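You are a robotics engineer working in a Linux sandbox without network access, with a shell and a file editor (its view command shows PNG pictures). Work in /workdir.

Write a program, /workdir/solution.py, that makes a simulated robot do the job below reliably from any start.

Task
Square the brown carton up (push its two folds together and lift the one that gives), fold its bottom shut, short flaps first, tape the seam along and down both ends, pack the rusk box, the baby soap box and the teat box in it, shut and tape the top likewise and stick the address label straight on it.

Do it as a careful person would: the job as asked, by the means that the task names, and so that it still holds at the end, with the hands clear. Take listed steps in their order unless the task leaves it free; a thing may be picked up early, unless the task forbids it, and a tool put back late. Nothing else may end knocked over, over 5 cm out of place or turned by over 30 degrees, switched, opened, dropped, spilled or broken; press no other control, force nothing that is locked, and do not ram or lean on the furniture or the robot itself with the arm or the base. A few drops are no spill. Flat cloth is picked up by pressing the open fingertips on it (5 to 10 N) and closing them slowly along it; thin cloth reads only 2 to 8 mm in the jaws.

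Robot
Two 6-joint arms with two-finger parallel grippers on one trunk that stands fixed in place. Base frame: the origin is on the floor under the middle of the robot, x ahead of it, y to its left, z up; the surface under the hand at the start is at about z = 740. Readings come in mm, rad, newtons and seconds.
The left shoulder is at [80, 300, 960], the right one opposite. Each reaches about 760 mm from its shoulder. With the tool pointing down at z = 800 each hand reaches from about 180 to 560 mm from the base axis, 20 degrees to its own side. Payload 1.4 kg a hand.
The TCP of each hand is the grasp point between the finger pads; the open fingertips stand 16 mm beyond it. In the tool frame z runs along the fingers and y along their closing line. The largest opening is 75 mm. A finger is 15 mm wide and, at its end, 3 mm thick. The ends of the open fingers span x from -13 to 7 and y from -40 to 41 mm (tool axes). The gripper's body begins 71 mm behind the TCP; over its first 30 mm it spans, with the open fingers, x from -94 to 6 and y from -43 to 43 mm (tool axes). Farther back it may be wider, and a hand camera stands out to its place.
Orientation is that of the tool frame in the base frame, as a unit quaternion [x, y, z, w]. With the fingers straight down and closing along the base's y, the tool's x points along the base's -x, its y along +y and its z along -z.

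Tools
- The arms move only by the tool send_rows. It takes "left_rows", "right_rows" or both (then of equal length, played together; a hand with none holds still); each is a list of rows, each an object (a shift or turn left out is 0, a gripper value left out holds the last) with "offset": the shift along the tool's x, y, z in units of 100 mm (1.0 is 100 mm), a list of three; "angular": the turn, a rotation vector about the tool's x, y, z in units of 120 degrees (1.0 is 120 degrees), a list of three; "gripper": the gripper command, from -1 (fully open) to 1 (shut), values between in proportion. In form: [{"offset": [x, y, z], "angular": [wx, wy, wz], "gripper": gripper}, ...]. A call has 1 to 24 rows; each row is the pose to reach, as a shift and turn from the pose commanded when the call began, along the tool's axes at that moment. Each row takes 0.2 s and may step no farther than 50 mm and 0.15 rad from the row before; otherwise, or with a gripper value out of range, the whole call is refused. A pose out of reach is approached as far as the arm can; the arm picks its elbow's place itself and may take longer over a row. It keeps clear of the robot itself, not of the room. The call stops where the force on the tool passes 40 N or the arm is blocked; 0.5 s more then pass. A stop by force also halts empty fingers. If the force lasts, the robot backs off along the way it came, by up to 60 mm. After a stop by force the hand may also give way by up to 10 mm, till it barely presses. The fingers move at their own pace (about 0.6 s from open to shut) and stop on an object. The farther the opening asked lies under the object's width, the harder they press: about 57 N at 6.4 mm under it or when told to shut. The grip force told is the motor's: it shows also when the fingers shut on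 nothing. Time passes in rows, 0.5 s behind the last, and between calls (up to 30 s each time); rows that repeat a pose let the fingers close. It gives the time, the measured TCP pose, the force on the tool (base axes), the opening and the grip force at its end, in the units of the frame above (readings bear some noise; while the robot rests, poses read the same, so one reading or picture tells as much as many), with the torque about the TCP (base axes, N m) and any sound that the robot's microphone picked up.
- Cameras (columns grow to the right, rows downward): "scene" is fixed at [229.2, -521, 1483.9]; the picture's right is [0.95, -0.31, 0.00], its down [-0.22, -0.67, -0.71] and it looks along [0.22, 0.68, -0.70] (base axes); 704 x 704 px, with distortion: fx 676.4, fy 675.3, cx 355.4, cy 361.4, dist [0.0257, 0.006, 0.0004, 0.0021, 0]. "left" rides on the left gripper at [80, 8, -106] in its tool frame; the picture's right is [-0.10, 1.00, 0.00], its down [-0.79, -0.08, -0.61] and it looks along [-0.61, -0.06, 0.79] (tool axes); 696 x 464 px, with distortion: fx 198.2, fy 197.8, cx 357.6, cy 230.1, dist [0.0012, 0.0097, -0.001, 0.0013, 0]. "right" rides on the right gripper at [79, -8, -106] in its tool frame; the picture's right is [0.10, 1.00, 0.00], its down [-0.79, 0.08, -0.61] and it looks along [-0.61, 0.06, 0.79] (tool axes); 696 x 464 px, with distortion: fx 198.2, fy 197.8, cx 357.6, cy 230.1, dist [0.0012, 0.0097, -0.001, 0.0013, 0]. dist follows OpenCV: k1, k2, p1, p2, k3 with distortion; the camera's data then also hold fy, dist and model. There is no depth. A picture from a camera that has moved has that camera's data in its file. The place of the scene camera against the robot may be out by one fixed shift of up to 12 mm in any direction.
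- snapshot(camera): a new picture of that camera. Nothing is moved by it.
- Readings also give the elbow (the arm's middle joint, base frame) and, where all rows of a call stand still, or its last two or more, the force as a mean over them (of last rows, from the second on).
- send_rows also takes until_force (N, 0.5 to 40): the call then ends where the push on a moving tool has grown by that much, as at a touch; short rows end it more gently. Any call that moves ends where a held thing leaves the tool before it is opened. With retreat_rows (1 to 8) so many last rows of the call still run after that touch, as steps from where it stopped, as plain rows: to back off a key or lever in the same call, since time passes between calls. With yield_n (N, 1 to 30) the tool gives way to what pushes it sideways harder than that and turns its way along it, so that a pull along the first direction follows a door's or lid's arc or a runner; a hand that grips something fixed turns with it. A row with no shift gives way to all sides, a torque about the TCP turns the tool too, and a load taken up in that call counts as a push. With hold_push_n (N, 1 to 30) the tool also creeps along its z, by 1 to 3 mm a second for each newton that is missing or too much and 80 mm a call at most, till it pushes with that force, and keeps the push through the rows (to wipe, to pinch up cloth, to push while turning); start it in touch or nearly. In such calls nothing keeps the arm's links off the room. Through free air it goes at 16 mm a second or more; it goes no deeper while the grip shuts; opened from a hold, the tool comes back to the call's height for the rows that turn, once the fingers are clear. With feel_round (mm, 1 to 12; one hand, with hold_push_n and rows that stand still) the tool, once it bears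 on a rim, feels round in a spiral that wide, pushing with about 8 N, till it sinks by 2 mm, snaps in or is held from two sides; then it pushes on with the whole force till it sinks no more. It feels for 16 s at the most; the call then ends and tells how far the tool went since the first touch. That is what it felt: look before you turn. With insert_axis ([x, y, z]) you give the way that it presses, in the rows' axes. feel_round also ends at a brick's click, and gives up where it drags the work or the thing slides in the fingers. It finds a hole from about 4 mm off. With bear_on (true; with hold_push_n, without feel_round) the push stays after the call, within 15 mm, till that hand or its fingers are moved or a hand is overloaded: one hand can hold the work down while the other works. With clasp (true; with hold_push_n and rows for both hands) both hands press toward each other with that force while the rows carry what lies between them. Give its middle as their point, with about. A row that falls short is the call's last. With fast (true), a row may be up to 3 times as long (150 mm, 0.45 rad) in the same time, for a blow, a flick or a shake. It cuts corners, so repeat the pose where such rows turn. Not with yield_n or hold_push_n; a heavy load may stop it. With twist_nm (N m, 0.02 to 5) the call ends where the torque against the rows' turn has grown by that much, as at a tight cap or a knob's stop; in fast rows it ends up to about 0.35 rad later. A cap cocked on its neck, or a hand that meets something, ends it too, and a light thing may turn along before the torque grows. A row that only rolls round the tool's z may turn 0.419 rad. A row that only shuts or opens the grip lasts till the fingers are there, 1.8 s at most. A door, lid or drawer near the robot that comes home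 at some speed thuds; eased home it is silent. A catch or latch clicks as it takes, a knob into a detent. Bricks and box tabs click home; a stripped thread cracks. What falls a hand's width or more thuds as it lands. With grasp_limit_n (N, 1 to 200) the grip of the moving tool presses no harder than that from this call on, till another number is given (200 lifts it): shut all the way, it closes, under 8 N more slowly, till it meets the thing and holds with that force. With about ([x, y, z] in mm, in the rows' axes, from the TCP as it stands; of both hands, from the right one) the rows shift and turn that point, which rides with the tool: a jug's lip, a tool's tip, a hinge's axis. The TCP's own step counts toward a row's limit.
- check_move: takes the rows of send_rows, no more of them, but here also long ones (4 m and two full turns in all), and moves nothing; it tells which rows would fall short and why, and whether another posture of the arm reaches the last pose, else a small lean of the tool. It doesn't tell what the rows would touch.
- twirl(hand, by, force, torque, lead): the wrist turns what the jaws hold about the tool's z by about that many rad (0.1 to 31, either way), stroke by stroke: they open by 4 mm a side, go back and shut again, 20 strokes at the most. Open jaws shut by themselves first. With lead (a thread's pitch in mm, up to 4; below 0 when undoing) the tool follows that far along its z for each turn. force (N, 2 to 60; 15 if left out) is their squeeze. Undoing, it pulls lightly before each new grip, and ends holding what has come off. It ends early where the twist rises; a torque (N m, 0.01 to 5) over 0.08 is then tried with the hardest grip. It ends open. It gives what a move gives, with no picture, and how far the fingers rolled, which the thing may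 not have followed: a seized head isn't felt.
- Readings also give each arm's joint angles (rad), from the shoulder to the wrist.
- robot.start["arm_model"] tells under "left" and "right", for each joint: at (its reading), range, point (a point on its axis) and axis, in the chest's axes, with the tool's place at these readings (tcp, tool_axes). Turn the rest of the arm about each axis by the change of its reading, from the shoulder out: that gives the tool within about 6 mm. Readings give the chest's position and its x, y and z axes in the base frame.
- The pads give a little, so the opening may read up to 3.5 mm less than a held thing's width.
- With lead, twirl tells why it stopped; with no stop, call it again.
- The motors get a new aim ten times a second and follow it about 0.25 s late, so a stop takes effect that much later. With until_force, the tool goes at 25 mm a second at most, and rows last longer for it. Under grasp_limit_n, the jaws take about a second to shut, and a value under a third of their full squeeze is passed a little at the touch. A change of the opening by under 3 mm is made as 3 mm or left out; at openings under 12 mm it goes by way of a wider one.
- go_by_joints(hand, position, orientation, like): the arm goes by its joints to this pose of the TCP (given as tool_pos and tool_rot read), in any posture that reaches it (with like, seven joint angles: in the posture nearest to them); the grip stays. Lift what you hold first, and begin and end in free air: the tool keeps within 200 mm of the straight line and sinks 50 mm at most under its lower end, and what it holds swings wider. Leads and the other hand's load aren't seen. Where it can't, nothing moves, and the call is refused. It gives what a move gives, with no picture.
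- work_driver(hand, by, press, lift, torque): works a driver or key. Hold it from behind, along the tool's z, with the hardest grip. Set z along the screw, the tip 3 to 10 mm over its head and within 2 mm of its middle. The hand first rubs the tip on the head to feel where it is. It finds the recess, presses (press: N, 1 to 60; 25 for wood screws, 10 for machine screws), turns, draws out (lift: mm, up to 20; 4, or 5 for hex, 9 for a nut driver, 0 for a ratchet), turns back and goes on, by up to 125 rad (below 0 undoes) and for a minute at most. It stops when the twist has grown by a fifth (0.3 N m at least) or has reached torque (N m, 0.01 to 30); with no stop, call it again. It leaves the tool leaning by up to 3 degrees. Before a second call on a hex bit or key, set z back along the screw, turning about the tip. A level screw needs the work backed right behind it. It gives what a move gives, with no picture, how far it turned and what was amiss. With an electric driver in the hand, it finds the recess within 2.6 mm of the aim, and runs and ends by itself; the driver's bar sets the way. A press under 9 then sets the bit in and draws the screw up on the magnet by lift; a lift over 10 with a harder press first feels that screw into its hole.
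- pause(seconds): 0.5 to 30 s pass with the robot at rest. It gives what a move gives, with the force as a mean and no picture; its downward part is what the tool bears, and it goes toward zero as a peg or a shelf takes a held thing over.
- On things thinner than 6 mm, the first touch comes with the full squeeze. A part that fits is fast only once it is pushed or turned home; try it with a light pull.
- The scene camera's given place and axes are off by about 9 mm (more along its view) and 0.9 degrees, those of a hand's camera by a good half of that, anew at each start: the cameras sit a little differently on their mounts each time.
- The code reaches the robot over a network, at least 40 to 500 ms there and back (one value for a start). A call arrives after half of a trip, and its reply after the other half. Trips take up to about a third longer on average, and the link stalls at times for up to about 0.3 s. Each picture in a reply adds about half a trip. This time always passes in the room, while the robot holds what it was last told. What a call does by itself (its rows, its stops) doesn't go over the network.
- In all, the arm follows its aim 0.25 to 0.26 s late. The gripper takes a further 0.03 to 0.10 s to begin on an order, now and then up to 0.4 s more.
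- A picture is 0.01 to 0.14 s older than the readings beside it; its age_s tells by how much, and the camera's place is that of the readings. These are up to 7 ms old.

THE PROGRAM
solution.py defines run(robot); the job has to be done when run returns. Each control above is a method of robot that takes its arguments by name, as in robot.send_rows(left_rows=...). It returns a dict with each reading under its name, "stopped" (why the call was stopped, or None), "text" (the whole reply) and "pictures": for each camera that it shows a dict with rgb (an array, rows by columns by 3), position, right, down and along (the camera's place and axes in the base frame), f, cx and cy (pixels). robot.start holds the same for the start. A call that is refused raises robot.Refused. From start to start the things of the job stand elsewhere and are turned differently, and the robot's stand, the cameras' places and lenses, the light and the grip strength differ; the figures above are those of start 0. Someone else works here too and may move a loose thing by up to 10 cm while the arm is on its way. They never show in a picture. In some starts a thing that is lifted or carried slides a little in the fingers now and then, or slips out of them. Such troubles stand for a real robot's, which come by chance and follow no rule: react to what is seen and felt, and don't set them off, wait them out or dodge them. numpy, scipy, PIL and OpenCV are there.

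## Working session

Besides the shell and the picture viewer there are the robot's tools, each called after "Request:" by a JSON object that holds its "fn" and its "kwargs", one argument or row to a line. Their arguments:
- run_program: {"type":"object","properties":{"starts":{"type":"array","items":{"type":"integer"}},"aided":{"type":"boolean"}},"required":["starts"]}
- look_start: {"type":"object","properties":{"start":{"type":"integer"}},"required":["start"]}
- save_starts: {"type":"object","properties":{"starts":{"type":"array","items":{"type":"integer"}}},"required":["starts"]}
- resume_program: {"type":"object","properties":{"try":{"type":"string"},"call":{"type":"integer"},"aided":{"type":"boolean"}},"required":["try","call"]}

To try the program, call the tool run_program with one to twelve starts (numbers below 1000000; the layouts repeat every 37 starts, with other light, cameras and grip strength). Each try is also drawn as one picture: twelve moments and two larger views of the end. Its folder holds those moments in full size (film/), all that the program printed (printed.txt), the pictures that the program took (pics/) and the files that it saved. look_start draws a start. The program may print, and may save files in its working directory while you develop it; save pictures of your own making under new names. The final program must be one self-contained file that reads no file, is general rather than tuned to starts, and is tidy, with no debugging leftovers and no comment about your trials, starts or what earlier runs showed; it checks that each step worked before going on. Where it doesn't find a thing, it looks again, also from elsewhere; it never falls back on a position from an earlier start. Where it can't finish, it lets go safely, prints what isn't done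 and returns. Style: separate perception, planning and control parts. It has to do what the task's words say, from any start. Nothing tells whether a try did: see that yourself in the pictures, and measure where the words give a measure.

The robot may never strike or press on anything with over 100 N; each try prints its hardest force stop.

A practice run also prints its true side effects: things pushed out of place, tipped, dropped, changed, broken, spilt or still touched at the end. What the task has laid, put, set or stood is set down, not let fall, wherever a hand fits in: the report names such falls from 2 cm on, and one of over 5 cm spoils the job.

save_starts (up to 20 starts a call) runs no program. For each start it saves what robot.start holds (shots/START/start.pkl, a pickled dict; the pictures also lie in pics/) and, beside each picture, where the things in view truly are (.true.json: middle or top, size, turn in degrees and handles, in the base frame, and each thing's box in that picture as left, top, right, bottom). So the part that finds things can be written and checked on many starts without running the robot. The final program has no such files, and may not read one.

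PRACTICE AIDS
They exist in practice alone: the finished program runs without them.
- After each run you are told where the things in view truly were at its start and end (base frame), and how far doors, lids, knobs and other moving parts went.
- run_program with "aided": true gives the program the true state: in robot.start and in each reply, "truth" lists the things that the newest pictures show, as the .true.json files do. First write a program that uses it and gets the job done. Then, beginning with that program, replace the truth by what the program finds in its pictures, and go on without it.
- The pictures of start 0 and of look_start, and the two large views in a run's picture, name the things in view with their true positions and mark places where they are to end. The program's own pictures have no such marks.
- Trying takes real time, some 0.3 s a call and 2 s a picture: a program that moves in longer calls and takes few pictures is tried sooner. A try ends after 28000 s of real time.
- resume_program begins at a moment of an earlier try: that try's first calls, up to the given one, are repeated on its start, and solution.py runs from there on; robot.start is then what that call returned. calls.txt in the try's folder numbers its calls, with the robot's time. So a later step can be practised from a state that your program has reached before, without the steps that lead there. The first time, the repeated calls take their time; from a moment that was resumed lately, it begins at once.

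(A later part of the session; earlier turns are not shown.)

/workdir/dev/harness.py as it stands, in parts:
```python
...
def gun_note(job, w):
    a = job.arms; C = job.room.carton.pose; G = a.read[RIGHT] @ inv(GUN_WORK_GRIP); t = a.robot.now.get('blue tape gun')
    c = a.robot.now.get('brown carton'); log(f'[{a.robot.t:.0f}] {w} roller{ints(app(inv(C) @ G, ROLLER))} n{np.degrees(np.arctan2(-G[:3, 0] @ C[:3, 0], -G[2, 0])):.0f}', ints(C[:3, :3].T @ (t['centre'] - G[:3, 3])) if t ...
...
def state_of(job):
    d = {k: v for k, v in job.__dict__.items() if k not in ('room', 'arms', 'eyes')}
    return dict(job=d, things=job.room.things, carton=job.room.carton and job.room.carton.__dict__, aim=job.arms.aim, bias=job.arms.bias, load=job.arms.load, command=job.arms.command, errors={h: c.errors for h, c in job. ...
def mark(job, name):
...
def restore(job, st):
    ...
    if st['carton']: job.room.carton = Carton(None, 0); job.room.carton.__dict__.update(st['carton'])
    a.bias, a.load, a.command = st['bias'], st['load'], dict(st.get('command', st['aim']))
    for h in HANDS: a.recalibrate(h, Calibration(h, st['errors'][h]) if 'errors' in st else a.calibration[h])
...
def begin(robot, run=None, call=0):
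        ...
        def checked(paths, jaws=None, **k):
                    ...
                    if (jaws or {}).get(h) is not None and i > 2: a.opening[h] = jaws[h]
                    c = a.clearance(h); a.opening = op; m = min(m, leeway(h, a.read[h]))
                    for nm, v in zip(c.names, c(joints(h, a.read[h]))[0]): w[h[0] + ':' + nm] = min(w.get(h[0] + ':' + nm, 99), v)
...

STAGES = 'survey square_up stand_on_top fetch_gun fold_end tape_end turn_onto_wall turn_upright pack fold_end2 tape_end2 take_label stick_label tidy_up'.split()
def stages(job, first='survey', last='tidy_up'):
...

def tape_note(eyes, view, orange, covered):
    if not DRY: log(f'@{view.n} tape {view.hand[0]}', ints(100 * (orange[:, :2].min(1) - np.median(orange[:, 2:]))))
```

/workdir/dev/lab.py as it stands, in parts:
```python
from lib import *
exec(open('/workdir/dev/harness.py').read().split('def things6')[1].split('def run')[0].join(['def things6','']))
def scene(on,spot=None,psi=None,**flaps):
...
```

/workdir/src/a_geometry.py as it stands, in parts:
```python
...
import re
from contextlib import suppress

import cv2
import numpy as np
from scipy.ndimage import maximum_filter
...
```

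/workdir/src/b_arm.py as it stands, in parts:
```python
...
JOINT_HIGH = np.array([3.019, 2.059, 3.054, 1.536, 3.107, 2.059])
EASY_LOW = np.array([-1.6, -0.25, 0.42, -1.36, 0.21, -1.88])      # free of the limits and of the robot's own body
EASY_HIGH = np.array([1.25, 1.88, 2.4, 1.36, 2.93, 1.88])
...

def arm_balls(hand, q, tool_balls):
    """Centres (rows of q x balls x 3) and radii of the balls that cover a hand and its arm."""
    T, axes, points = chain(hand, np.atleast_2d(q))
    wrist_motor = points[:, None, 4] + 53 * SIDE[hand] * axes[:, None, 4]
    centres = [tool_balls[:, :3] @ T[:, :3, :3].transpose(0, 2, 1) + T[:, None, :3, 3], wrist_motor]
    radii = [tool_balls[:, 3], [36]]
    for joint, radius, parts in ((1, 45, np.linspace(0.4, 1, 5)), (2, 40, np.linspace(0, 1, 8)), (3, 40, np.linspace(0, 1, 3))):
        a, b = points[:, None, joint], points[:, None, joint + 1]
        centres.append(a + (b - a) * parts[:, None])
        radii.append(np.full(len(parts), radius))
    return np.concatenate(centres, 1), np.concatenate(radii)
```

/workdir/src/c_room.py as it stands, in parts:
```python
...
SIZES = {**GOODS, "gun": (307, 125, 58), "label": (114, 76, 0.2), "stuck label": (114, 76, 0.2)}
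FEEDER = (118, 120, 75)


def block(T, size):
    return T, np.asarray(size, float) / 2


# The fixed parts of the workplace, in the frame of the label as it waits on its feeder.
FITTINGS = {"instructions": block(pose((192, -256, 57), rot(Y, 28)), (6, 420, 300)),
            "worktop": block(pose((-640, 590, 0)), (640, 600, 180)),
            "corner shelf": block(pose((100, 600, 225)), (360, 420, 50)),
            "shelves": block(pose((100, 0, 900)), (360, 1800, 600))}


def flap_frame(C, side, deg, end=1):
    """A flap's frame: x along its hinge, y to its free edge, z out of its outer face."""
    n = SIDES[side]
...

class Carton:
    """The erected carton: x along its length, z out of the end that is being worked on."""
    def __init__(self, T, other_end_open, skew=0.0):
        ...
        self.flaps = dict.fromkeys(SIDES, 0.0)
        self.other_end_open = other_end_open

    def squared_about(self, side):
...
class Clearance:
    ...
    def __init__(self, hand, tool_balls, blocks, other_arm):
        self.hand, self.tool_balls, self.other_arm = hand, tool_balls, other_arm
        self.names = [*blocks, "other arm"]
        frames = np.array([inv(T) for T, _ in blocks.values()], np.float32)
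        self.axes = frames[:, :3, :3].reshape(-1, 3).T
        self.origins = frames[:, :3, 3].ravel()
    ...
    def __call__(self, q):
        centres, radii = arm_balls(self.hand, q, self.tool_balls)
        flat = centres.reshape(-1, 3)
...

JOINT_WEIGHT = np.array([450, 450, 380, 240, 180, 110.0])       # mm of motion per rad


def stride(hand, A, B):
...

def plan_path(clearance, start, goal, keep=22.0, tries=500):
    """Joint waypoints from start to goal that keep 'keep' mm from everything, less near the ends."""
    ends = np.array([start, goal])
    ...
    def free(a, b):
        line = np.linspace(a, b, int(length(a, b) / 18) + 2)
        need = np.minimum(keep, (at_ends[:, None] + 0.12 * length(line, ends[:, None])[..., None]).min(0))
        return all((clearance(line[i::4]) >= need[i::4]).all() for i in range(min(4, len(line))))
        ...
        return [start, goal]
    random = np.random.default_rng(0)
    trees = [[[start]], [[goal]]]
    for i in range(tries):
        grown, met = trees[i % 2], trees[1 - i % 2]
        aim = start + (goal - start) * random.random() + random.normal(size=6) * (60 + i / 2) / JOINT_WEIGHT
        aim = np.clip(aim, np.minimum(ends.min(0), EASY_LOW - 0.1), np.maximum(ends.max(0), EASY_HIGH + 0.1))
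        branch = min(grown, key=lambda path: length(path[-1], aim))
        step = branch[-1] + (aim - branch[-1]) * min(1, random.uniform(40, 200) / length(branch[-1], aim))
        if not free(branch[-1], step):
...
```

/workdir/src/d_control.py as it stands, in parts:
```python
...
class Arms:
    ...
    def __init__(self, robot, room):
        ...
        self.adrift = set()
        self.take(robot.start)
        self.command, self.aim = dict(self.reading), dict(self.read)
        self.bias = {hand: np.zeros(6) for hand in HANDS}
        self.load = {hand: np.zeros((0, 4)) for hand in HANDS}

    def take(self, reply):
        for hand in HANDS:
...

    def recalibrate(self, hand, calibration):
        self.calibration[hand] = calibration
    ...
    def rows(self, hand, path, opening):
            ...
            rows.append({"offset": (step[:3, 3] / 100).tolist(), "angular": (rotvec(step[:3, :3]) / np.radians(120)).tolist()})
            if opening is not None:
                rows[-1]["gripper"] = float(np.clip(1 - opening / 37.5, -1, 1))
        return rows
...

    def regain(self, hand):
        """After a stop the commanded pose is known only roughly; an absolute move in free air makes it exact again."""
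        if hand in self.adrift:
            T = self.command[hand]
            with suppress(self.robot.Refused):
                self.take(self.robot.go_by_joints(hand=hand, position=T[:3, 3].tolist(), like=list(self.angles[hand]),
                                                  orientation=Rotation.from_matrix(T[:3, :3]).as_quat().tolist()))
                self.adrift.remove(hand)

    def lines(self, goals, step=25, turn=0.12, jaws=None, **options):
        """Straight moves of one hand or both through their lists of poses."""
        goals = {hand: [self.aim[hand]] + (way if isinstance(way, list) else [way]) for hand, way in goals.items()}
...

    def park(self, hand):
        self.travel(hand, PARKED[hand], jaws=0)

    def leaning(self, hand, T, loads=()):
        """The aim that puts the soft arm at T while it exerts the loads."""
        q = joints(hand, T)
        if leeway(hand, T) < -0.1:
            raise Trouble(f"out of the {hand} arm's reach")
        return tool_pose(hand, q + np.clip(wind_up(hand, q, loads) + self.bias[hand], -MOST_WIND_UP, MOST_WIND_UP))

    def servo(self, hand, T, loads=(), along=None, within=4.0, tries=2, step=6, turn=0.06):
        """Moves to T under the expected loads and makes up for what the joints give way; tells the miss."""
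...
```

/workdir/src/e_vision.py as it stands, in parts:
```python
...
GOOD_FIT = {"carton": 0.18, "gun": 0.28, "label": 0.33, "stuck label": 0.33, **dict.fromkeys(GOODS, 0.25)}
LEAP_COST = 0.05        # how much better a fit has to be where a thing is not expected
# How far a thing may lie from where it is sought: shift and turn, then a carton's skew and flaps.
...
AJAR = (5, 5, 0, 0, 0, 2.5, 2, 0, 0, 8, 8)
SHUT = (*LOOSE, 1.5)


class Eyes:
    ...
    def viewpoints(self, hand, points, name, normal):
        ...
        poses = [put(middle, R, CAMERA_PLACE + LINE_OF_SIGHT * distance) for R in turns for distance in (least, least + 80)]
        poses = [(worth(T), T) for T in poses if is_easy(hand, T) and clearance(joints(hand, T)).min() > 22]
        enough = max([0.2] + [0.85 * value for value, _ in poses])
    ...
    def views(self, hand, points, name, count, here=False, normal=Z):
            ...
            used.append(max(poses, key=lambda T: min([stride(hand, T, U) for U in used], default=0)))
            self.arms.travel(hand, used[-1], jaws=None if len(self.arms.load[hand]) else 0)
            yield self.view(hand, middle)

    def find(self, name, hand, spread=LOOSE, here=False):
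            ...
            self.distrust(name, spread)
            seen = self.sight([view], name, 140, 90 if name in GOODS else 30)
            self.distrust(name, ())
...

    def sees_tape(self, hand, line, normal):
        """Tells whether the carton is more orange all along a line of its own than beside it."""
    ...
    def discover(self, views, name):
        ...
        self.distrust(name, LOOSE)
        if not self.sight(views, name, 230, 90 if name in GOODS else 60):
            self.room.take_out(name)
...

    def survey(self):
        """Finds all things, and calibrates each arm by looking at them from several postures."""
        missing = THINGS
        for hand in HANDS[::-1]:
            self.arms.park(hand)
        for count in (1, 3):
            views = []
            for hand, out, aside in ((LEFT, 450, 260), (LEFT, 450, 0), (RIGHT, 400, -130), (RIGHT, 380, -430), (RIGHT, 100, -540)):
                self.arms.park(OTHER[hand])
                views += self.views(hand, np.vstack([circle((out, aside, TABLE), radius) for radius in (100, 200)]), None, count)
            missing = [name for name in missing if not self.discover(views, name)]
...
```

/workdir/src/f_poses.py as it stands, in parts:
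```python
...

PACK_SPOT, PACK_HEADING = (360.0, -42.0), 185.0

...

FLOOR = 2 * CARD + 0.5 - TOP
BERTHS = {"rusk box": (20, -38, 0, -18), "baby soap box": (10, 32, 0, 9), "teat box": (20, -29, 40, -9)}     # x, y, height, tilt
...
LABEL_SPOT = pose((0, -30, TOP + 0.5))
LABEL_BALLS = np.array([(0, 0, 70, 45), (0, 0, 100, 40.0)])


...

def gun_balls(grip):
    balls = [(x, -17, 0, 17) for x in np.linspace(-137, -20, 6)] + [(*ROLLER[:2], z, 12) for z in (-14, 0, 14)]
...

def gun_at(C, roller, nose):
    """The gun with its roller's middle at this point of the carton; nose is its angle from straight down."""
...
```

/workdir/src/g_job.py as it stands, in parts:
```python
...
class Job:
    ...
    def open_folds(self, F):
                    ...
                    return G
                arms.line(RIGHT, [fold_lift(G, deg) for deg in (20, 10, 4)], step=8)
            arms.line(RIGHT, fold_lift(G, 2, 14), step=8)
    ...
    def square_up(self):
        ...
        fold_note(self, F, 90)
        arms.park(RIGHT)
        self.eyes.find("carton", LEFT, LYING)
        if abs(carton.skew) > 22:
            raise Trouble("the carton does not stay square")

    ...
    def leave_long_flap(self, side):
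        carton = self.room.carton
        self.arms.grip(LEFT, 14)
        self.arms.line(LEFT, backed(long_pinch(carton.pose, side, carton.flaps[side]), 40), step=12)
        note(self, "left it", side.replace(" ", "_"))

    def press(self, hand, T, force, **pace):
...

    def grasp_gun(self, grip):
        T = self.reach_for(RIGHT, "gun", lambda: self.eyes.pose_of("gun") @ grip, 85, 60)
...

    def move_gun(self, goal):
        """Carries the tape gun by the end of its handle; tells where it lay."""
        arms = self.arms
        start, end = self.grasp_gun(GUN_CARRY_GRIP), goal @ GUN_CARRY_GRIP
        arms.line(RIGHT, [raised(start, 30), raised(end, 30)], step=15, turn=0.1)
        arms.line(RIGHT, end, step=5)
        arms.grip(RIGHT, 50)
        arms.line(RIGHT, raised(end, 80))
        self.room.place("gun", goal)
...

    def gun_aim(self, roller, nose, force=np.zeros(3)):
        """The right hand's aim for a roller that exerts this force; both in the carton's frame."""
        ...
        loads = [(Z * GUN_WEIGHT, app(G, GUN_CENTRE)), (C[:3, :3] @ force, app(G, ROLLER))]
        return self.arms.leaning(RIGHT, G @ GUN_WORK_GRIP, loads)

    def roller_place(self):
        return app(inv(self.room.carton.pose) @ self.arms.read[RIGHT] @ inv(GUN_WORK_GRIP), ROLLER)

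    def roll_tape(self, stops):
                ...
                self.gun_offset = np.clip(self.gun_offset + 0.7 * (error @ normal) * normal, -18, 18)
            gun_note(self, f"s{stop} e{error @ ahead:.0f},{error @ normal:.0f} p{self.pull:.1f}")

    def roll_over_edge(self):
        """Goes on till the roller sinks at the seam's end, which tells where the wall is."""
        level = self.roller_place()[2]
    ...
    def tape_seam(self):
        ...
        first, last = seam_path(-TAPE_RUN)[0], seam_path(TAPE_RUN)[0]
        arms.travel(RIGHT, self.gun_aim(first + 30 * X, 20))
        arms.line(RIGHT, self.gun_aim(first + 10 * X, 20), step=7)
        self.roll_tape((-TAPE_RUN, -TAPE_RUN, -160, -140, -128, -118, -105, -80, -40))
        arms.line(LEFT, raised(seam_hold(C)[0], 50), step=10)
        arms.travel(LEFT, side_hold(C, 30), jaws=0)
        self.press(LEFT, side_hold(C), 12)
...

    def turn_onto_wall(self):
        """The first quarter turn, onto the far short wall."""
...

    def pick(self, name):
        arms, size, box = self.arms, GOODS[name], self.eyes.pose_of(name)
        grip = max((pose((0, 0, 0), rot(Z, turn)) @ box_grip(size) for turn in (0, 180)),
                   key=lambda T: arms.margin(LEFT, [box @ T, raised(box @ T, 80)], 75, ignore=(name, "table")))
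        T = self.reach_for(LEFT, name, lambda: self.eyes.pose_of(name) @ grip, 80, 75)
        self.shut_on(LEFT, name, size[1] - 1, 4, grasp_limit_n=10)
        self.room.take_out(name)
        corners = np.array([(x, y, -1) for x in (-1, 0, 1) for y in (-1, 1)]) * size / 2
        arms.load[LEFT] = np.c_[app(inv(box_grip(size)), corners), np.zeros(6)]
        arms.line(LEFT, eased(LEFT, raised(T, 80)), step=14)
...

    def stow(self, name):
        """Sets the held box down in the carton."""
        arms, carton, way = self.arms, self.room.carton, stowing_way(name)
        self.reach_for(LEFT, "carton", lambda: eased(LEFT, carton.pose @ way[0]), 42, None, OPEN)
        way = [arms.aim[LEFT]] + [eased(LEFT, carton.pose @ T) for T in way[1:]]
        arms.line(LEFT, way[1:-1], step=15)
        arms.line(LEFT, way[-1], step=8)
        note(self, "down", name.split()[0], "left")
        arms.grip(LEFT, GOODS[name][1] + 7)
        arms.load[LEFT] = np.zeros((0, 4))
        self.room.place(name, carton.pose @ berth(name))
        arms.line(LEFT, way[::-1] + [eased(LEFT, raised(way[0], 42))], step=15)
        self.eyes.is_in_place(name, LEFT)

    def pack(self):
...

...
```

View /workdir/m.png

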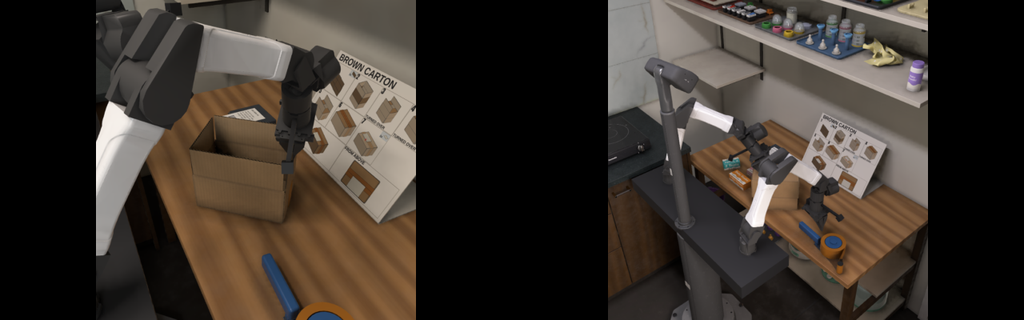

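```bash
cd /workdir && cp -r src /tmp/src_086 && cat > /tmp/e.py <<'E'
import sys; sys.path.insert(0,'/workdir/dev')
from sub import *
sub('a','from contextlib import suppress\n','from contextlib import suppress\nfrom functools import partial\nfrom types import SimpleNamespace\n')
sub('b','[-1.6, -0.25, 0.42,','[-1.6, -0.25, 0.68,')
redef('b','arm_balls','''
def arm_balls(hand, q, tool_balls):
    """Centres (rows of q x balls x 3) and radii of the balls that cover a hand and its arm."""
    T, axes, points = chain(hand, np.atleast_2d(q))
    wrist_motor = points[:, None, 4] + 53 * SIDE[hand] * axes[:, None, 4]
    elbow_housing = 0.85 * points[:, None, 2] + 0.15 * points[:, None, 3]
    centres = [tool_balls[:, :3] @ T[:, :3, :3].transpose(0, 2, 1) + T[:, None, :3, 3], wrist_motor, elbow_housing]
    radii = [tool_balls[:, 3], [36, 85]]
    for joint, radius, parts in ((1, 45, np.linspace(0.4, 1, 5)), (2, 40, np.linspace(0.3, 1, 6)), (3, 40, np.linspace(0, 1, 3))):
        a, b = points[:, None, joint], points[:, None, joint + 1]
        centres.append(a + (b - a) * parts[:, None])
        radii.append(np.full(len(parts), radius))
    return np.concatenate(centres, 1), np.concatenate(radii)
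''')
# room
sub('c','''FEEDER = (118, 120, 75)

''','''FEEDER = (118, 120, 75)


def balls_of(name):
    """A carried thing as rows of x, y, z and radius in its own frame."""
    if name in GOODS:
        return np.array([(x, y, -1, 0) for x in (-1, 0, 1) for y in (-1, 1)]) * (*GOODS[name], 0) / 2
    if name == "label":
        return np.array([(6, 0, -27, 45), (32, 0, -42, 40)])
    balls = [(x, -17, 0, 17) for x in np.linspace(-137, -20, 6)] + [(141.5, -50.5, z, 12) for z in (-14, 0, 14)]
    for z in (-27, 27):
        balls += [(*(np.array([38, 11, z]) + 52 * toward(deg)), 0) for deg in range(0, 360, 30)]
        balls += [(38, 11, z, 0), (130, -25, z, 0), (90, -40, z, 0)]
    return np.array(balls + [(-40, -25, -27, 0), (-40, 15, -27, 0)])

''')
sub('c','''        self.other_end_open = other_end_open
''','''        self.other_end_open, self.taped = other_end_open, False
''')
sub('c','''        self.names = [*blocks, "other arm"]
''','''        self.names = [*blocks, "other arm"]
        self.wanted = np.array([22] * len(blocks) + [40])       # the distances to keep in free air
''')
sub('c','''def plan_path(clearance, start, goal, keep=22.0, tries=500):
    """Joint waypoints from start to goal that keep 'keep' mm from everything, less near the ends."""''','''def plan_path(clearance, start, goal, tries=500):
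    """Joint waypoints from start to goal that keep the wanted distance from everything, less near the ends."""''')
sub('c','np.minimum(keep, (at','np.minimum(clearance.wanted, (at')
sub('c','''    random = np.random.default_rng(0)
''','')
sub('c','random.random()','RANDOM.random()');sub('c','random.normal','RANDOM.normal');sub('c','random.uniform','RANDOM.uniform')
sub('c','''# mm of motion per rad
''','''# mm of motion per rad
RANDOM = np.random.default_rng(0)
''')
# control
sub('d','''        self.load = {hand: np.zeros((0, 4)) for hand in HANDS}
''','''        self.held = {}
''')
sub('d','def take(self, reply)','def absorb(self, reply)');sub('d','self.take(','self.absorb(')
sub('d','''            reply = self.absorb(self.robot.send_rows(**rows, **options))
''','''            reply = self.call("send_rows", **rows, **options)
''')
sub('d','''    def recalibrate(''','''    def call(self, control, **arguments):
        try:
            return self.absorb(getattr(self.robot, control)(**arguments))
        except self.robot.Refused as refusal:
            raise Trouble(refusal) from None

    def recalibrate(''')
redef('d','regain','''
    def regain(self, hand):
        """After a stop the commanded pose is known only roughly; an absolute move in free air makes it exact again."""
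        if hand in self.adrift:
            T = self.command[hand]
            with suppress(Trouble):
                self.call("go_by_joints", hand=hand, position=T[:3, 3].tolist(), like=list(self.angles[hand]),
                          orientation=Rotation.from_matrix(T[:3, :3]).as_quat().tolist())
                self.adrift.remove(hand)
            log('regain', hand, hand in self.adrift, change_from(T, self.reading[hand]).round(1))
''')
sub('d','self.absorb(self.robot.snapshot(camera=camera))','self.call("snapshot", camera=camera)')
redef('d','clearance','''
    def take_up(self, hand, name, grip):
        """Notes that a thing now goes with a hand; grip is the hand's pose in the thing's frame."""
        self.held[hand] = SimpleNamespace(name=name, grip=grip, origin=self.room.things.pop(name)[0], width=self.opening[hand])

    def balls(self, hand, opening=0):
        """A hand with what it holds, in the tool frame."""
        balls = hand_balls(max(self.opening[hand], opening))
        if hand not in self.held:
            return balls
        load = balls_of(self.held[hand].name)
        return np.vstack([balls, np.c_[app(inv(self.held[hand].grip), load[:, :3]), load[:, 3]]])

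    def clearance(self, hand, opening=0, ignore=()):
        other = OTHER[hand]
        blocks = {name: b for name, b in self.room.blocks().items() if name not in ignore}
        return Clearance(hand, self.balls(hand, opening), blocks, arm_balls(other, joints(other, self.read[other]), self.balls(other)))
''')
redef('d','park','''
    def park(self, hand):
        self.travel(hand, PARKED[hand], jaws=0)

    def withdraw(self, hand):
        """Takes a hand out of touch, along its fingers or upward, whichever leaves it more room."""
        T = self.aim[hand] = self.read[hand]
        ends = T, backed(T, 45), raised(T, 45), raised(backed(T, 30), 30)
        best = max(ends, key=lambda end: sum(min(self.margin(hand, [between(T, end, f)]), 20) for f in (0.3, 0.6, 1)))
        self.line(hand, [T, T, best], jaws=max(self.opening[hand], 14), step=8, fast=False)
''')
sub('d',', step=8, fast=False)',', step=8)')
sub('d','''        T = self.aim[hand] = self.read[hand]
''','''        T = self.read[hand]
''')
sub('d','''            if opening is not None:
''','''            if opening is not None and hand not in self.held:
''')
# vision
sub('e','''            self.arms.travel(hand, used[-1], jaws=None if len(self.arms.load[hand]) else 0)
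            yield''','''            try:
                self.arms.travel(hand, used[-1], jaws=0)
            except Trouble:
                if hand in self.arms.held:
                    raise
            yield''')
sub('e','clearance(joints(hand, T)).min() > 22]','(clearance(joints(hand, T)) > clearance.wanted).all()]')
sub('e','140, 90 if name in GOODS else 30)','140, MOST_TURN.get(name, 30))')
sub('e','230, 90 if name in GOODS else 60)','230, MOST_TURN.get(name, 60))')
sub('e','LEAP_COST = ','MOST_TURN = {"gun": 180, **dict.fromkeys(GOODS, 90)}\nLEAP_COST = ')
sub('e','''    def sees_tape(''','''    def check_grip(self, hand):
        """Looks how a thing lies in the jaws, since it may have slid or turned between the pads."""
        held, T = self.arms.held[hand], self.arms.read[hand]
        thought, slot = T @ inv(held.grip), self.slots[held.name]
        slides = np.array([change_from(thought, T @ slide @ inv(held.grip)) for slide in SLIDES])
        self.room.place(held.name, thought)
        self.doubt[np.ix_(slot, slot)] = slides.T @ slides
        quality, changes, _ = self.match(self.view(hand, thought[:3, 3]), held.name, 0, 0)
        self.distrust(held.name, ())
        self.room.take_out(held.name)
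        grip = inv(nudged(thought, changes[slot])) @ T
        grip_note(self, hand, quality, grip)
        if quality > GOOD_FIT[held.name] and not near(grip, held.grip, 5, 0.04):
            held.grip = grip

    def sees_tape(''')
sub('e','''SHUT = (*LOOSE, 1.5)
''','''SHUT = (*LOOSE, 1.5)
SLIDES = pose(7 * X), pose(7 * Z), pose((0, 0, 0), rot(Y, 3))
''')
sub('e','+ 0.15\n            tape_note','+ 0.1\n            tape_note')
# poses
s=open(path('f')).read()
i=s.index('def gun_balls');j=s.index('def gun_at')
open(path('f'),'w').write(s[:i]+s[j:])
sub('f','LABEL_BALLS = np.array([(0, 0, 70, 45), (0, 0, 100, 40.0)])\n','')
# job
redef('g','shut_on','''
    def shut_on(self, hand, what, width, tolerance, force=200):
        self.arms.grip(hand, 0, grasp_limit_n=force)
        if not DRY and abs(self.arms.opening[hand] - width) > tolerance:
            raise Trouble(f"the jaws did not get the {what}")

    def take(self, hand, name, grip, height):
        """Lifts a box or the tape gun."""
        jaws, width, force = (75, GOODS[name][1] - 1, 10) if name in GOODS else (60, 22, 200)
        T = self.reach_for(hand, name, lambda: self.eyes.pose_of(name) @ grip, 82, jaws)
        self.shut_on(hand, name, width, 4, force)
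        self.arms.take_up(hand, name, grip)
        self.arms.line(hand, eased(hand, raised(T, height)), step=15)

    def let_go(self, hand, place):
        held = self.arms.held.pop(hand)
        self.room.place(held.name, place)
        self.arms.grip(hand, max(held.width + 8, 50))

    def set_down(self, hand, place, height):
        arms, held = self.arms, self.arms.held[hand]
        arms.travel(hand, eased(hand, raised(place @ held.grip, height)), step=25, turn=0.12)
        self.eyes.check_grip(hand)
        T = place @ held.grip
        arms.line(hand, [raised(T, 20), T], step=7)
        self.let_go(hand, place)
        arms.line(hand, eased(hand, raised(T, 80)))

    def back_off(self):
        """Puts back what the hands carry, or notes where it fell, and takes them clear of the work."""
        arms = self.arms
        for hand in HANDS[::-1]:
            if hand in arms.held and arms.opening[hand] < arms.held[hand].width - 6:
                lost = arms.held.pop(hand)
                self.room.lay_out(lost.name, shadow(arms.read[hand] @ inv(lost.grip)))
            with suppress(Trouble):
                arms.withdraw(hand)
            with suppress(Trouble):
                if hand in arms.held and arms.held[hand].name != "label":
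                    self.set_down(hand, arms.held[hand].origin, 60)
                arms.park(hand)

    def attempt(self, what, step):
        """Does a step, beginning it anew after a trouble; tells whether it was done."""
        for _ in range(4):
            try:
                step()
                return True
            except Trouble as trouble:
                print(f"Trying to {what}: {trouble}")
                trouble_note(self, trouble)
                self.back_off()
        return False
''')
s=open(path('g')).read()
i=s.index('    def grasp_gun');j=s.index('    def gun_aim')
open(path('g'),'w').write(s[:i]+s[j:])
sub('g','G @ GUN_WORK_GRIP, loads','G @ self.arms.held[RIGHT].grip, loads')
sub('g','@ inv(GUN_WORK_GRIP), ROLLER','@ inv(self.arms.held[RIGHT].grip), ROLLER')
sub('g','''first + 30 * X, 20))
''','''first + 30 * X, 20))
        self.eyes.check_grip(RIGHT)
        if not near(arms.held[RIGHT].grip, GUN_WORK_GRIP, 18, 0.12):
            raise Trouble("the tape gun has slid in the jaws")
''')
sub('g','''-105, -80, -40))
''','''-105, -80, -40))
        self.room.carton.taped = True
''')
sub('g','''p{self.pull:.1f}")
''','''p{self.pull:.1f}")
            if error @ ahead < -28:
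                raise Trouble("the roller is stuck")
''')
redef('g','pick','''
    def pick(self, name):
        arms, box = self.arms, self.eyes.pose_of(name)
        grip = max((pose((0, 0, 0), rot(Z, turn)) @ box_grip(GOODS[name]) for turn in (0, 180)),
                   key=lambda T: arms.margin(LEFT, [box @ T, raised(box @ T, 80)], 75, ignore=(name, "table")))
        self.room.place(name, box @ grip @ inv(box_grip(GOODS[name])))
        self.take(LEFT, name, box_grip(GOODS[name]), 80)
        note(self, "pinched " + name)
''')
redef('g','stow','''
    def stow(self, name):
        """Sets the held box down in the carton."""
        arms, carton, way = self.arms, self.room.carton, stowing_way(name)
        self.reach_for(LEFT, "carton", lambda: eased(LEFT, carton.pose @ way[0]), 42, None, OPEN)
        self.eyes.check_grip(LEFT)
        slide = inv(box_grip(GOODS[name])) @ arms.held[LEFT].grip
        if not near(slide, np.eye(4), 16, 0.15):
            raise Trouble(f"the {name} has slid in the jaws")
        way = [arms.aim[LEFT]] + [eased(LEFT, backed(carton.pose @ T, -slide[2, 3])) for T in way[1:]]
        arms.line(LEFT, way[1:-1], step=15)
        arms.line(LEFT, way[-1], step=8)
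        note(self, "down", name.split()[0], "left")
        self.let_go(LEFT, carton.pose @ berth(name))
        arms.line(LEFT, way[::-1] + [eased(LEFT, raised(way[0], 42))], step=15)
''')
redef('g','pack','''
    def pack(self, name):
        self.pick(name)
        self.stow(name)
        if (abs(inv(self.room.carton.pose) @ self.eyes.find(name, LEFT, here=True))[:2, 3] > (HALF_LENGTH, HALF_WIDTH)).any():
            raise Trouble(f"the {name} is not in the carton")
''')
redef('g','tape_end','''
    def is_taped(self):
        self.eyes.find("carton", LEFT, SHUT)
        for hand, line, normal in TAPE_LINES:
            self.arms.park(OTHER[hand])
            if not self.eyes.sees_tape(hand, line, normal):
                return False
        return True

    def tape_end(self):
        if self.room.carton.taped and self.is_taped():
            return
        self.hold_seam()
        self.take(RIGHT, "gun", GUN_WORK_GRIP, 120)
        self.tape_seam()
        self.set_down(RIGHT, GUN_REST, 80)
        if not self.is_taped():
            raise Trouble("the tape does not cover the seam and both ends")
''')
sub('g','''        arms.park(RIGHT)
        self.approach(LEFT, "carton", lambda: raised(seam''','''        arms.park(RIGHT)
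        if not carton.taped:
            carton.flaps.update({side: min(carton.flaps[side], 50) for side in ("near long", "far long")})
        self.approach(LEFT, "carton", lambda: raised(seam''')
sub('g','''        carton = self.room.carton
        self.arms.park(LEFT)
''','''        carton = self.room.carton
        for name in () if carton.other_end_open else GOODS:
            self.room.take_out(name)
        self.arms.park(LEFT)
''')
sub('g','''        arms.grip(LEFT, 0)
''','''        self.shut_on(LEFT, "label", 0, 2)
''')
sub('g','''        del self.room.things["label"]
        arms.load[LEFT] = LABEL_BALLS
''','''        arms.take_up(LEFT, "label", LABEL_GRIP)
''')
sub('g','''        arms.load[LEFT] = np.zeros((0, 4))
        note(self, "above"''','''        del arms.held[LEFT]
        note(self, "above"''')
redef('g','fetch_gun','''
    def move_gun(self, goal):
        self.take(RIGHT, "gun", GUN_CARRY_GRIP, 35)
        self.set_down(RIGHT, goal, 35)
        if not near(self.eyes.find("gun", RIGHT, here=True), goal, 20, 0.2):
            raise Trouble("the tape gun does not lie where it was put")
        self.arms.park(RIGHT)
''')
redef('g','tidy_up','''
    def survey(self):
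        self.eyes.survey()
        self.gun_home = self.eyes.pose_of("gun")

    def turn_over(self):
        if self.room.carton.pose[2, 2] > 0.7:
            self.turn_onto_wall()
        self.turn_upright()
''')
sub('c','''class Carton:''','''def shadow(T):
    """The level frame on the table under a pose."""
    return pose((*T[:2, 3], TABLE), rot(Z, heading(T[:3, 0])))


class Carton:''')
open('/workdir/src/h_run.py','w').write('''def steps_of(job):
    return {"find the things": job.survey,
            "square the carton up": job.square_up,
            "stand it on its top": job.stand_on_top,
            "fetch the tape gun": partial(job.move_gun, GUN_REST),
            "fold the bottom": job.fold_end,
            "tape the bottom": job.tape_end,
            "turn the carton over": job.turn_over,
            **{f"pack the {name}": partial(job.pack, name) for name in GOODS},
            "fold the top": job.fold_end,
            "tape the top": job.tape_end,
            "take the label": job.take_label,
            "stick the label on": job.stick_label,
            "put the tape gun back": lambda: job.move_gun(job.gun_home)}


def run(robot):
    job = Job(robot)
    to_do = steps_of(job)
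    for what in list(to_do):
        if not job.attempt(what, to_do[what]):
            print("Not done: " + ", ".join(to_do))
            return
        del to_do[what]
    print("The carton is packed, taped and labelled.")
''')
H='/workdir/dev/harness.py'
sub(H,'@ inv(GUN_WORK_GRIP)','@ inv(a.held[RIGHT].grip)')
sub(H,'load=job.arms.load','held=job.arms.held')
sub(H,"a.bias, a.load, a.command = st['bias'], st['load'],","a.bias, a.held, a.command = st['bias'], st.get('held', {}),")
redef(H,'stages','''
def stages(job, first='find', last='put'):
    S = steps_of(job); N = list(S); at = lambda w: next(i for i, n in enumerate(N) if re.search(w, n))
    for name in N[at(first):at(last) + 1]:
        if not job.attempt(name, S[name]): return log('FAIL gave up', name)
        mark(job, name)
def trouble_note(job, e):
    log(f'TROUBLE @{job.arms.robot.n}', str(e)[:150], *[f"{f.name}:{f.lineno}" for f in traceback.extract_tb(e.__traceback__)[1:]])
    if not DRY: shot(job, 'scene', f'trouble{job.arms.robot.n}')
def grip_note(eyes, hand, q, grip):
    a = eyes.arms; h = a.held[hand]; t = next((v for k, v in a.robot.now.items() if k.endswith(h.name)), None); T = a.read[hand]
    e = lambda g: ints(T[:3, :3].T @ (t['centre'] - (T @ inv(g))[:3, 3])) if t and not DRY else ''
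    c = change_from(np.eye(4), inv(grip) @ h.grip); eyes.fits.clear()
    log(f'@{a.robot.n} grip {h.name[:4]} q{100 * q:.0f} slide', ints(c[[0, 2, 4]]), 'miss', e(h.grip), '>', e(grip))
''')
E
python3 /tmp/e.py && grep -n 'STAGES\|load\b' dev/harness.py | cut -c1-120; grep -n '\.load\b' src/*; sed -n 59,84p dev/harness.py | cut -c1-330; S=11 dev/build.sh | tail -22 | cut -c1-200
```

```text
108:        restore(job, pickle.load(open(f, 'rb')))
160:STAGES = 'survey square_up stand_on_top fetch_gun fold_end tape_end turn_onto_wall turn_upright pack fold_end2 tape_
def vision_miss(eyes, name, T):
    if name != 'carton':
        t = T.get(TN.get(name, name)); C = eyes.pose_of(name)
        return t and f"{ints(C[:3, 3] - t['centre'])}{wrap(heading(C[:3, 0]) - t['yaw'] + 90 * ('label' in name), 180):.0f}"
    P = np.array([b[0][:3, 3] for b in eyes.room.carton.panels()]); e = {}
    for k, t in T.items():
        if k == 'brown carton' or 'wall' in k or 'flap' in k:
            Q = P[::3] if 'flap' not in k else np.delete(P, slice(0, 12, 3), 0); d = Q - t['centre']; e[k] = d[np.linalg.norm(d, axis=1).argmin()]
    if e: m = np.median([*e.values()], 0); return f"{ints(m)}~{max(np.linalg.norm(v - m) for v in e.values()):.0f}"
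def sight_note(eyes, view, name, fits): eyes.fits.append([100 * f[2] for f in fits])
_sight = Eyes.sight
def noted_sight(eyes, views, name, span=0, turn=0):
    if DRY: return True
    r = eyes.arms.robot; eyes.fits = []
    for view in views: pickle.dump(dict(state_of(r.job), view={k: v for k, v in vars(view).items() if k not in ('rgb', 'tone')}, truth=view.truth, args=(name, span, turn)), open(f'v/{view.n}_{name[:4]}{span or ""}.pkl', 'wb'))
    ok = _sight(eyes, views, name, span, turn); f = sys._getframe()
    while (not isinstance(f.f_locals.get('self'), Job) or f.f_code.co_name in ('reach_for', 'approach', 'pinch')) and f.f_code.co_name not in ('trial', 'survey'): f = f.f_back
    c = eyes.room.carton
    if span: log(f'@{view.n} {f.f_code.co_name} {view.hand[0]} {name[:4]}', ints(eyes.fits[0] if len(views) == 1 else [max(q) for q in eyes.fits]), vision_miss(eyes, name, r.now if len(views) == 1 else r.truth) if ok else 'NO', ints([c.skew, *c.flaps.values()]) if name == 'carton' and len(views) == 1 else '')
    return ok
def place_note(eyes, name, hand, q, ch):
    r = eyes.arms.robot; f = sys._getframe()
    while not isinstance(f.f_locals.get('self'), Job) or f.f_code.co_name in ('reach_for', 'pinch'): f = f.f_back
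    if not DRY: log(f'@{r.n} glance {f.f_code.co_name} {hand[0]} {name[:4]}', ints(eyes.fits[-1]), ints(ch[:2]), vision_miss(eyes, name, r.now))
Eyes.fits = []
_view = Eyes.view
== pack the baby soap box: call 276 t 554
@285 grip teat q7 slide [-6,6,-1] miss  >
== pack the teat box: call 291 t 579
== short: call 338 t 655
== fold the top: call 358 t 699
@375 grip gun q3 slide [-3,-3,2] miss  >
@403 grip gun q5 slide [-4,2,3] miss  >
== tape the top: call 416 t 822
== take the label: call 423 t 838
== stick the label on: call 446 t 879
@454 grip gun q16 slide [5,8,-1] miss  >
== put the tape gun back: call 459 t 902
! let_go:1390 {'m': 0.39, 'l:rusk box': -9, 'l:baby soap box': -13, 'l:teat box': -14}
! carry:1520 {'m': 0.03}
! roll_tape:1628 {'m': 0.07, 'r:other arm': 0}
! roll_over_edge:1641 {'m': 0.34, 'r:other arm': -8}
! tape_seam:1668 {'m': 0.09, 'r:other arm': 3}
! stow:1742 {'m': 0.33, 'l:rusk box': 2}
! stow:1745 {'m': 0.17, 'l:rusk box': -3, 'l:baby soap box': -3, 'l:teat box': -2}
! take_label:1789 {'m': 0.7, 'l:label': 0}
! stick_label:1801 {'m': 0.59, 'l:other arm': 6}
dry t 902 cpu 20.4
```

```bash
cd /workdir && cat > /tmp/e.py <<'E'
import sys; sys.path.insert(0,'/workdir/dev')
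from sub import *
s=open(path('g')).read()
i=s.index('    def turn_onto_wall');j=s.index('    def pick')
k=s.index('    def turn_over')
open(path('g'),'w').write(s[:i]+'''    def turn_over(self):
        """Two quarter turns, by way of the far short wall onto the taped bottom."""
        carton = self.room.carton
        if carton.other_end_open:
            carton.pose = settled(carton.pose)
            if carton.pose[2, 2] > 0.5:
                self.tumble(way_onto_wall, -10 * Z)
                carton.pose = settled(carton.pose)
                self.eyes.find("carton", RIGHT, SHUT)
            if carton.pose[2, 2] > -0.5:
                self.tumble(way_upright, -28 * Z)
            self.room.carton = Carton(carton_pose(*PACK_SPOT, False), False)
        self.arms.park(RIGHT)
        self.eyes.find("carton", LEFT, OPEN)

'''+s[j:k].rstrip()+'\n')
sub('f','PACK_SPOT, PACK_HEADING = (360.0, -42.0), 185.0','PACK_SPOT = (360.0, -42.0), 185.0')
sub('f','''FLOOR = 2''','''def way_onto_wall(C):
    turn = [tumbled(*PACK_SPOT, height, deg) for height, deg in ((185, 30), (180, 60), (END + 22, 90), (END - 3, 90))]
    return [raised(C, 20), between(raised(C, 20), tumbled(*PACK_SPOT, 185, 15), 0.6)] + turn


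def way_upright(C):
    stages = (END + 20, 90), (145, 120), (125, 150), (78, 180), (TOP - 1, 180)
    return [raised(C, 12)] + [tumbled(*PACK_SPOT, height, deg) for height, deg in stages]


def settled(C):
    """How the carton comes to rest from a pose on these ways."""
    quarters = round(np.arccos(np.clip(C[2, 2], -1, 1)) * 2 / np.pi)
    return tumbled(C[:2, 3], heading(C[:3, 1]) + 90, (HALF_HEIGHT + FLAP, END, TOP)[quarters], 90 * quarters)


FLOOR = 2''')
H='/workdir/dev/harness.py'
s=open(H).read();open(H,'w').write(re.sub(r'\nSTAGES = .*','',s))
E
python3 /tmp/e.py; cat > trial.py <<'E'
def trial(robot):
    job = begin(robot); stages(job, 'find', 'find'); a = job.arms
    def gun():
        job.take(RIGHT, "gun", GUN_WORK_GRIP, 120); job.eyes.check_grip(RIGHT)
        a.travel(RIGHT, gun_at(carton_pose(*WORK_SPOTS[True], True), seam_path(-TAPE_RUN)[0] + 30 * X, 20) @ GUN_WORK_GRIP)
        job.eyes.check_grip(RIGHT); job.set_down(RIGHT, GUN_REST, 80)
    def box(name):
        home = job.eyes.pose_of(name); job.pick(name); job.eyes.check_grip(LEFT)
        a.travel(LEFT, eased(LEFT, raised(carton_pose(*PACK_SPOT, False) @ stowing_way(name)[0], 42)))
        job.eyes.check_grip(LEFT); job.set_down(LEFT, a.held[LEFT].origin, 60)
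    for i in range(5):
        if i == 1: a.adrift |= set(HANDS)
        a.park(LEFT)
        for w, s in [('fetch', partial(job.move_gun, GUN_REST)), ('gun', gun), ('back', lambda: job.move_gun(job.gun_home))] + [(n, partial(box, n)) for n in GOODS]:
            if not job.attempt(w, s): return log('FAIL gave up', w)
        mark(job, f'round {i}')
E
S=11 dev/build.sh | grep -v grip | tail | cut -c1-200
```

```text
== round 0: call 118 t 223
regain left False [ 0.  0.  0. -0.  0.  0.]
regain right False [0. 0. 0. 0. 0. 0.]
== round 1: call 198 t 364
== round 2: call 275 t 498
== round 3: call 352 t 632
== round 4: call 429 t 766
! let_go:1406 {'m': 0.39, 'l:rusk box': -18, 'l:baby soap box': -14, 'l:teat box': -18}
! set_down:1415 {'m': 0.39, 'l:rusk box': 2, 'l:baby soap box': 2, 'l:teat box': 2}
dry t 766 cpu 17.2
```

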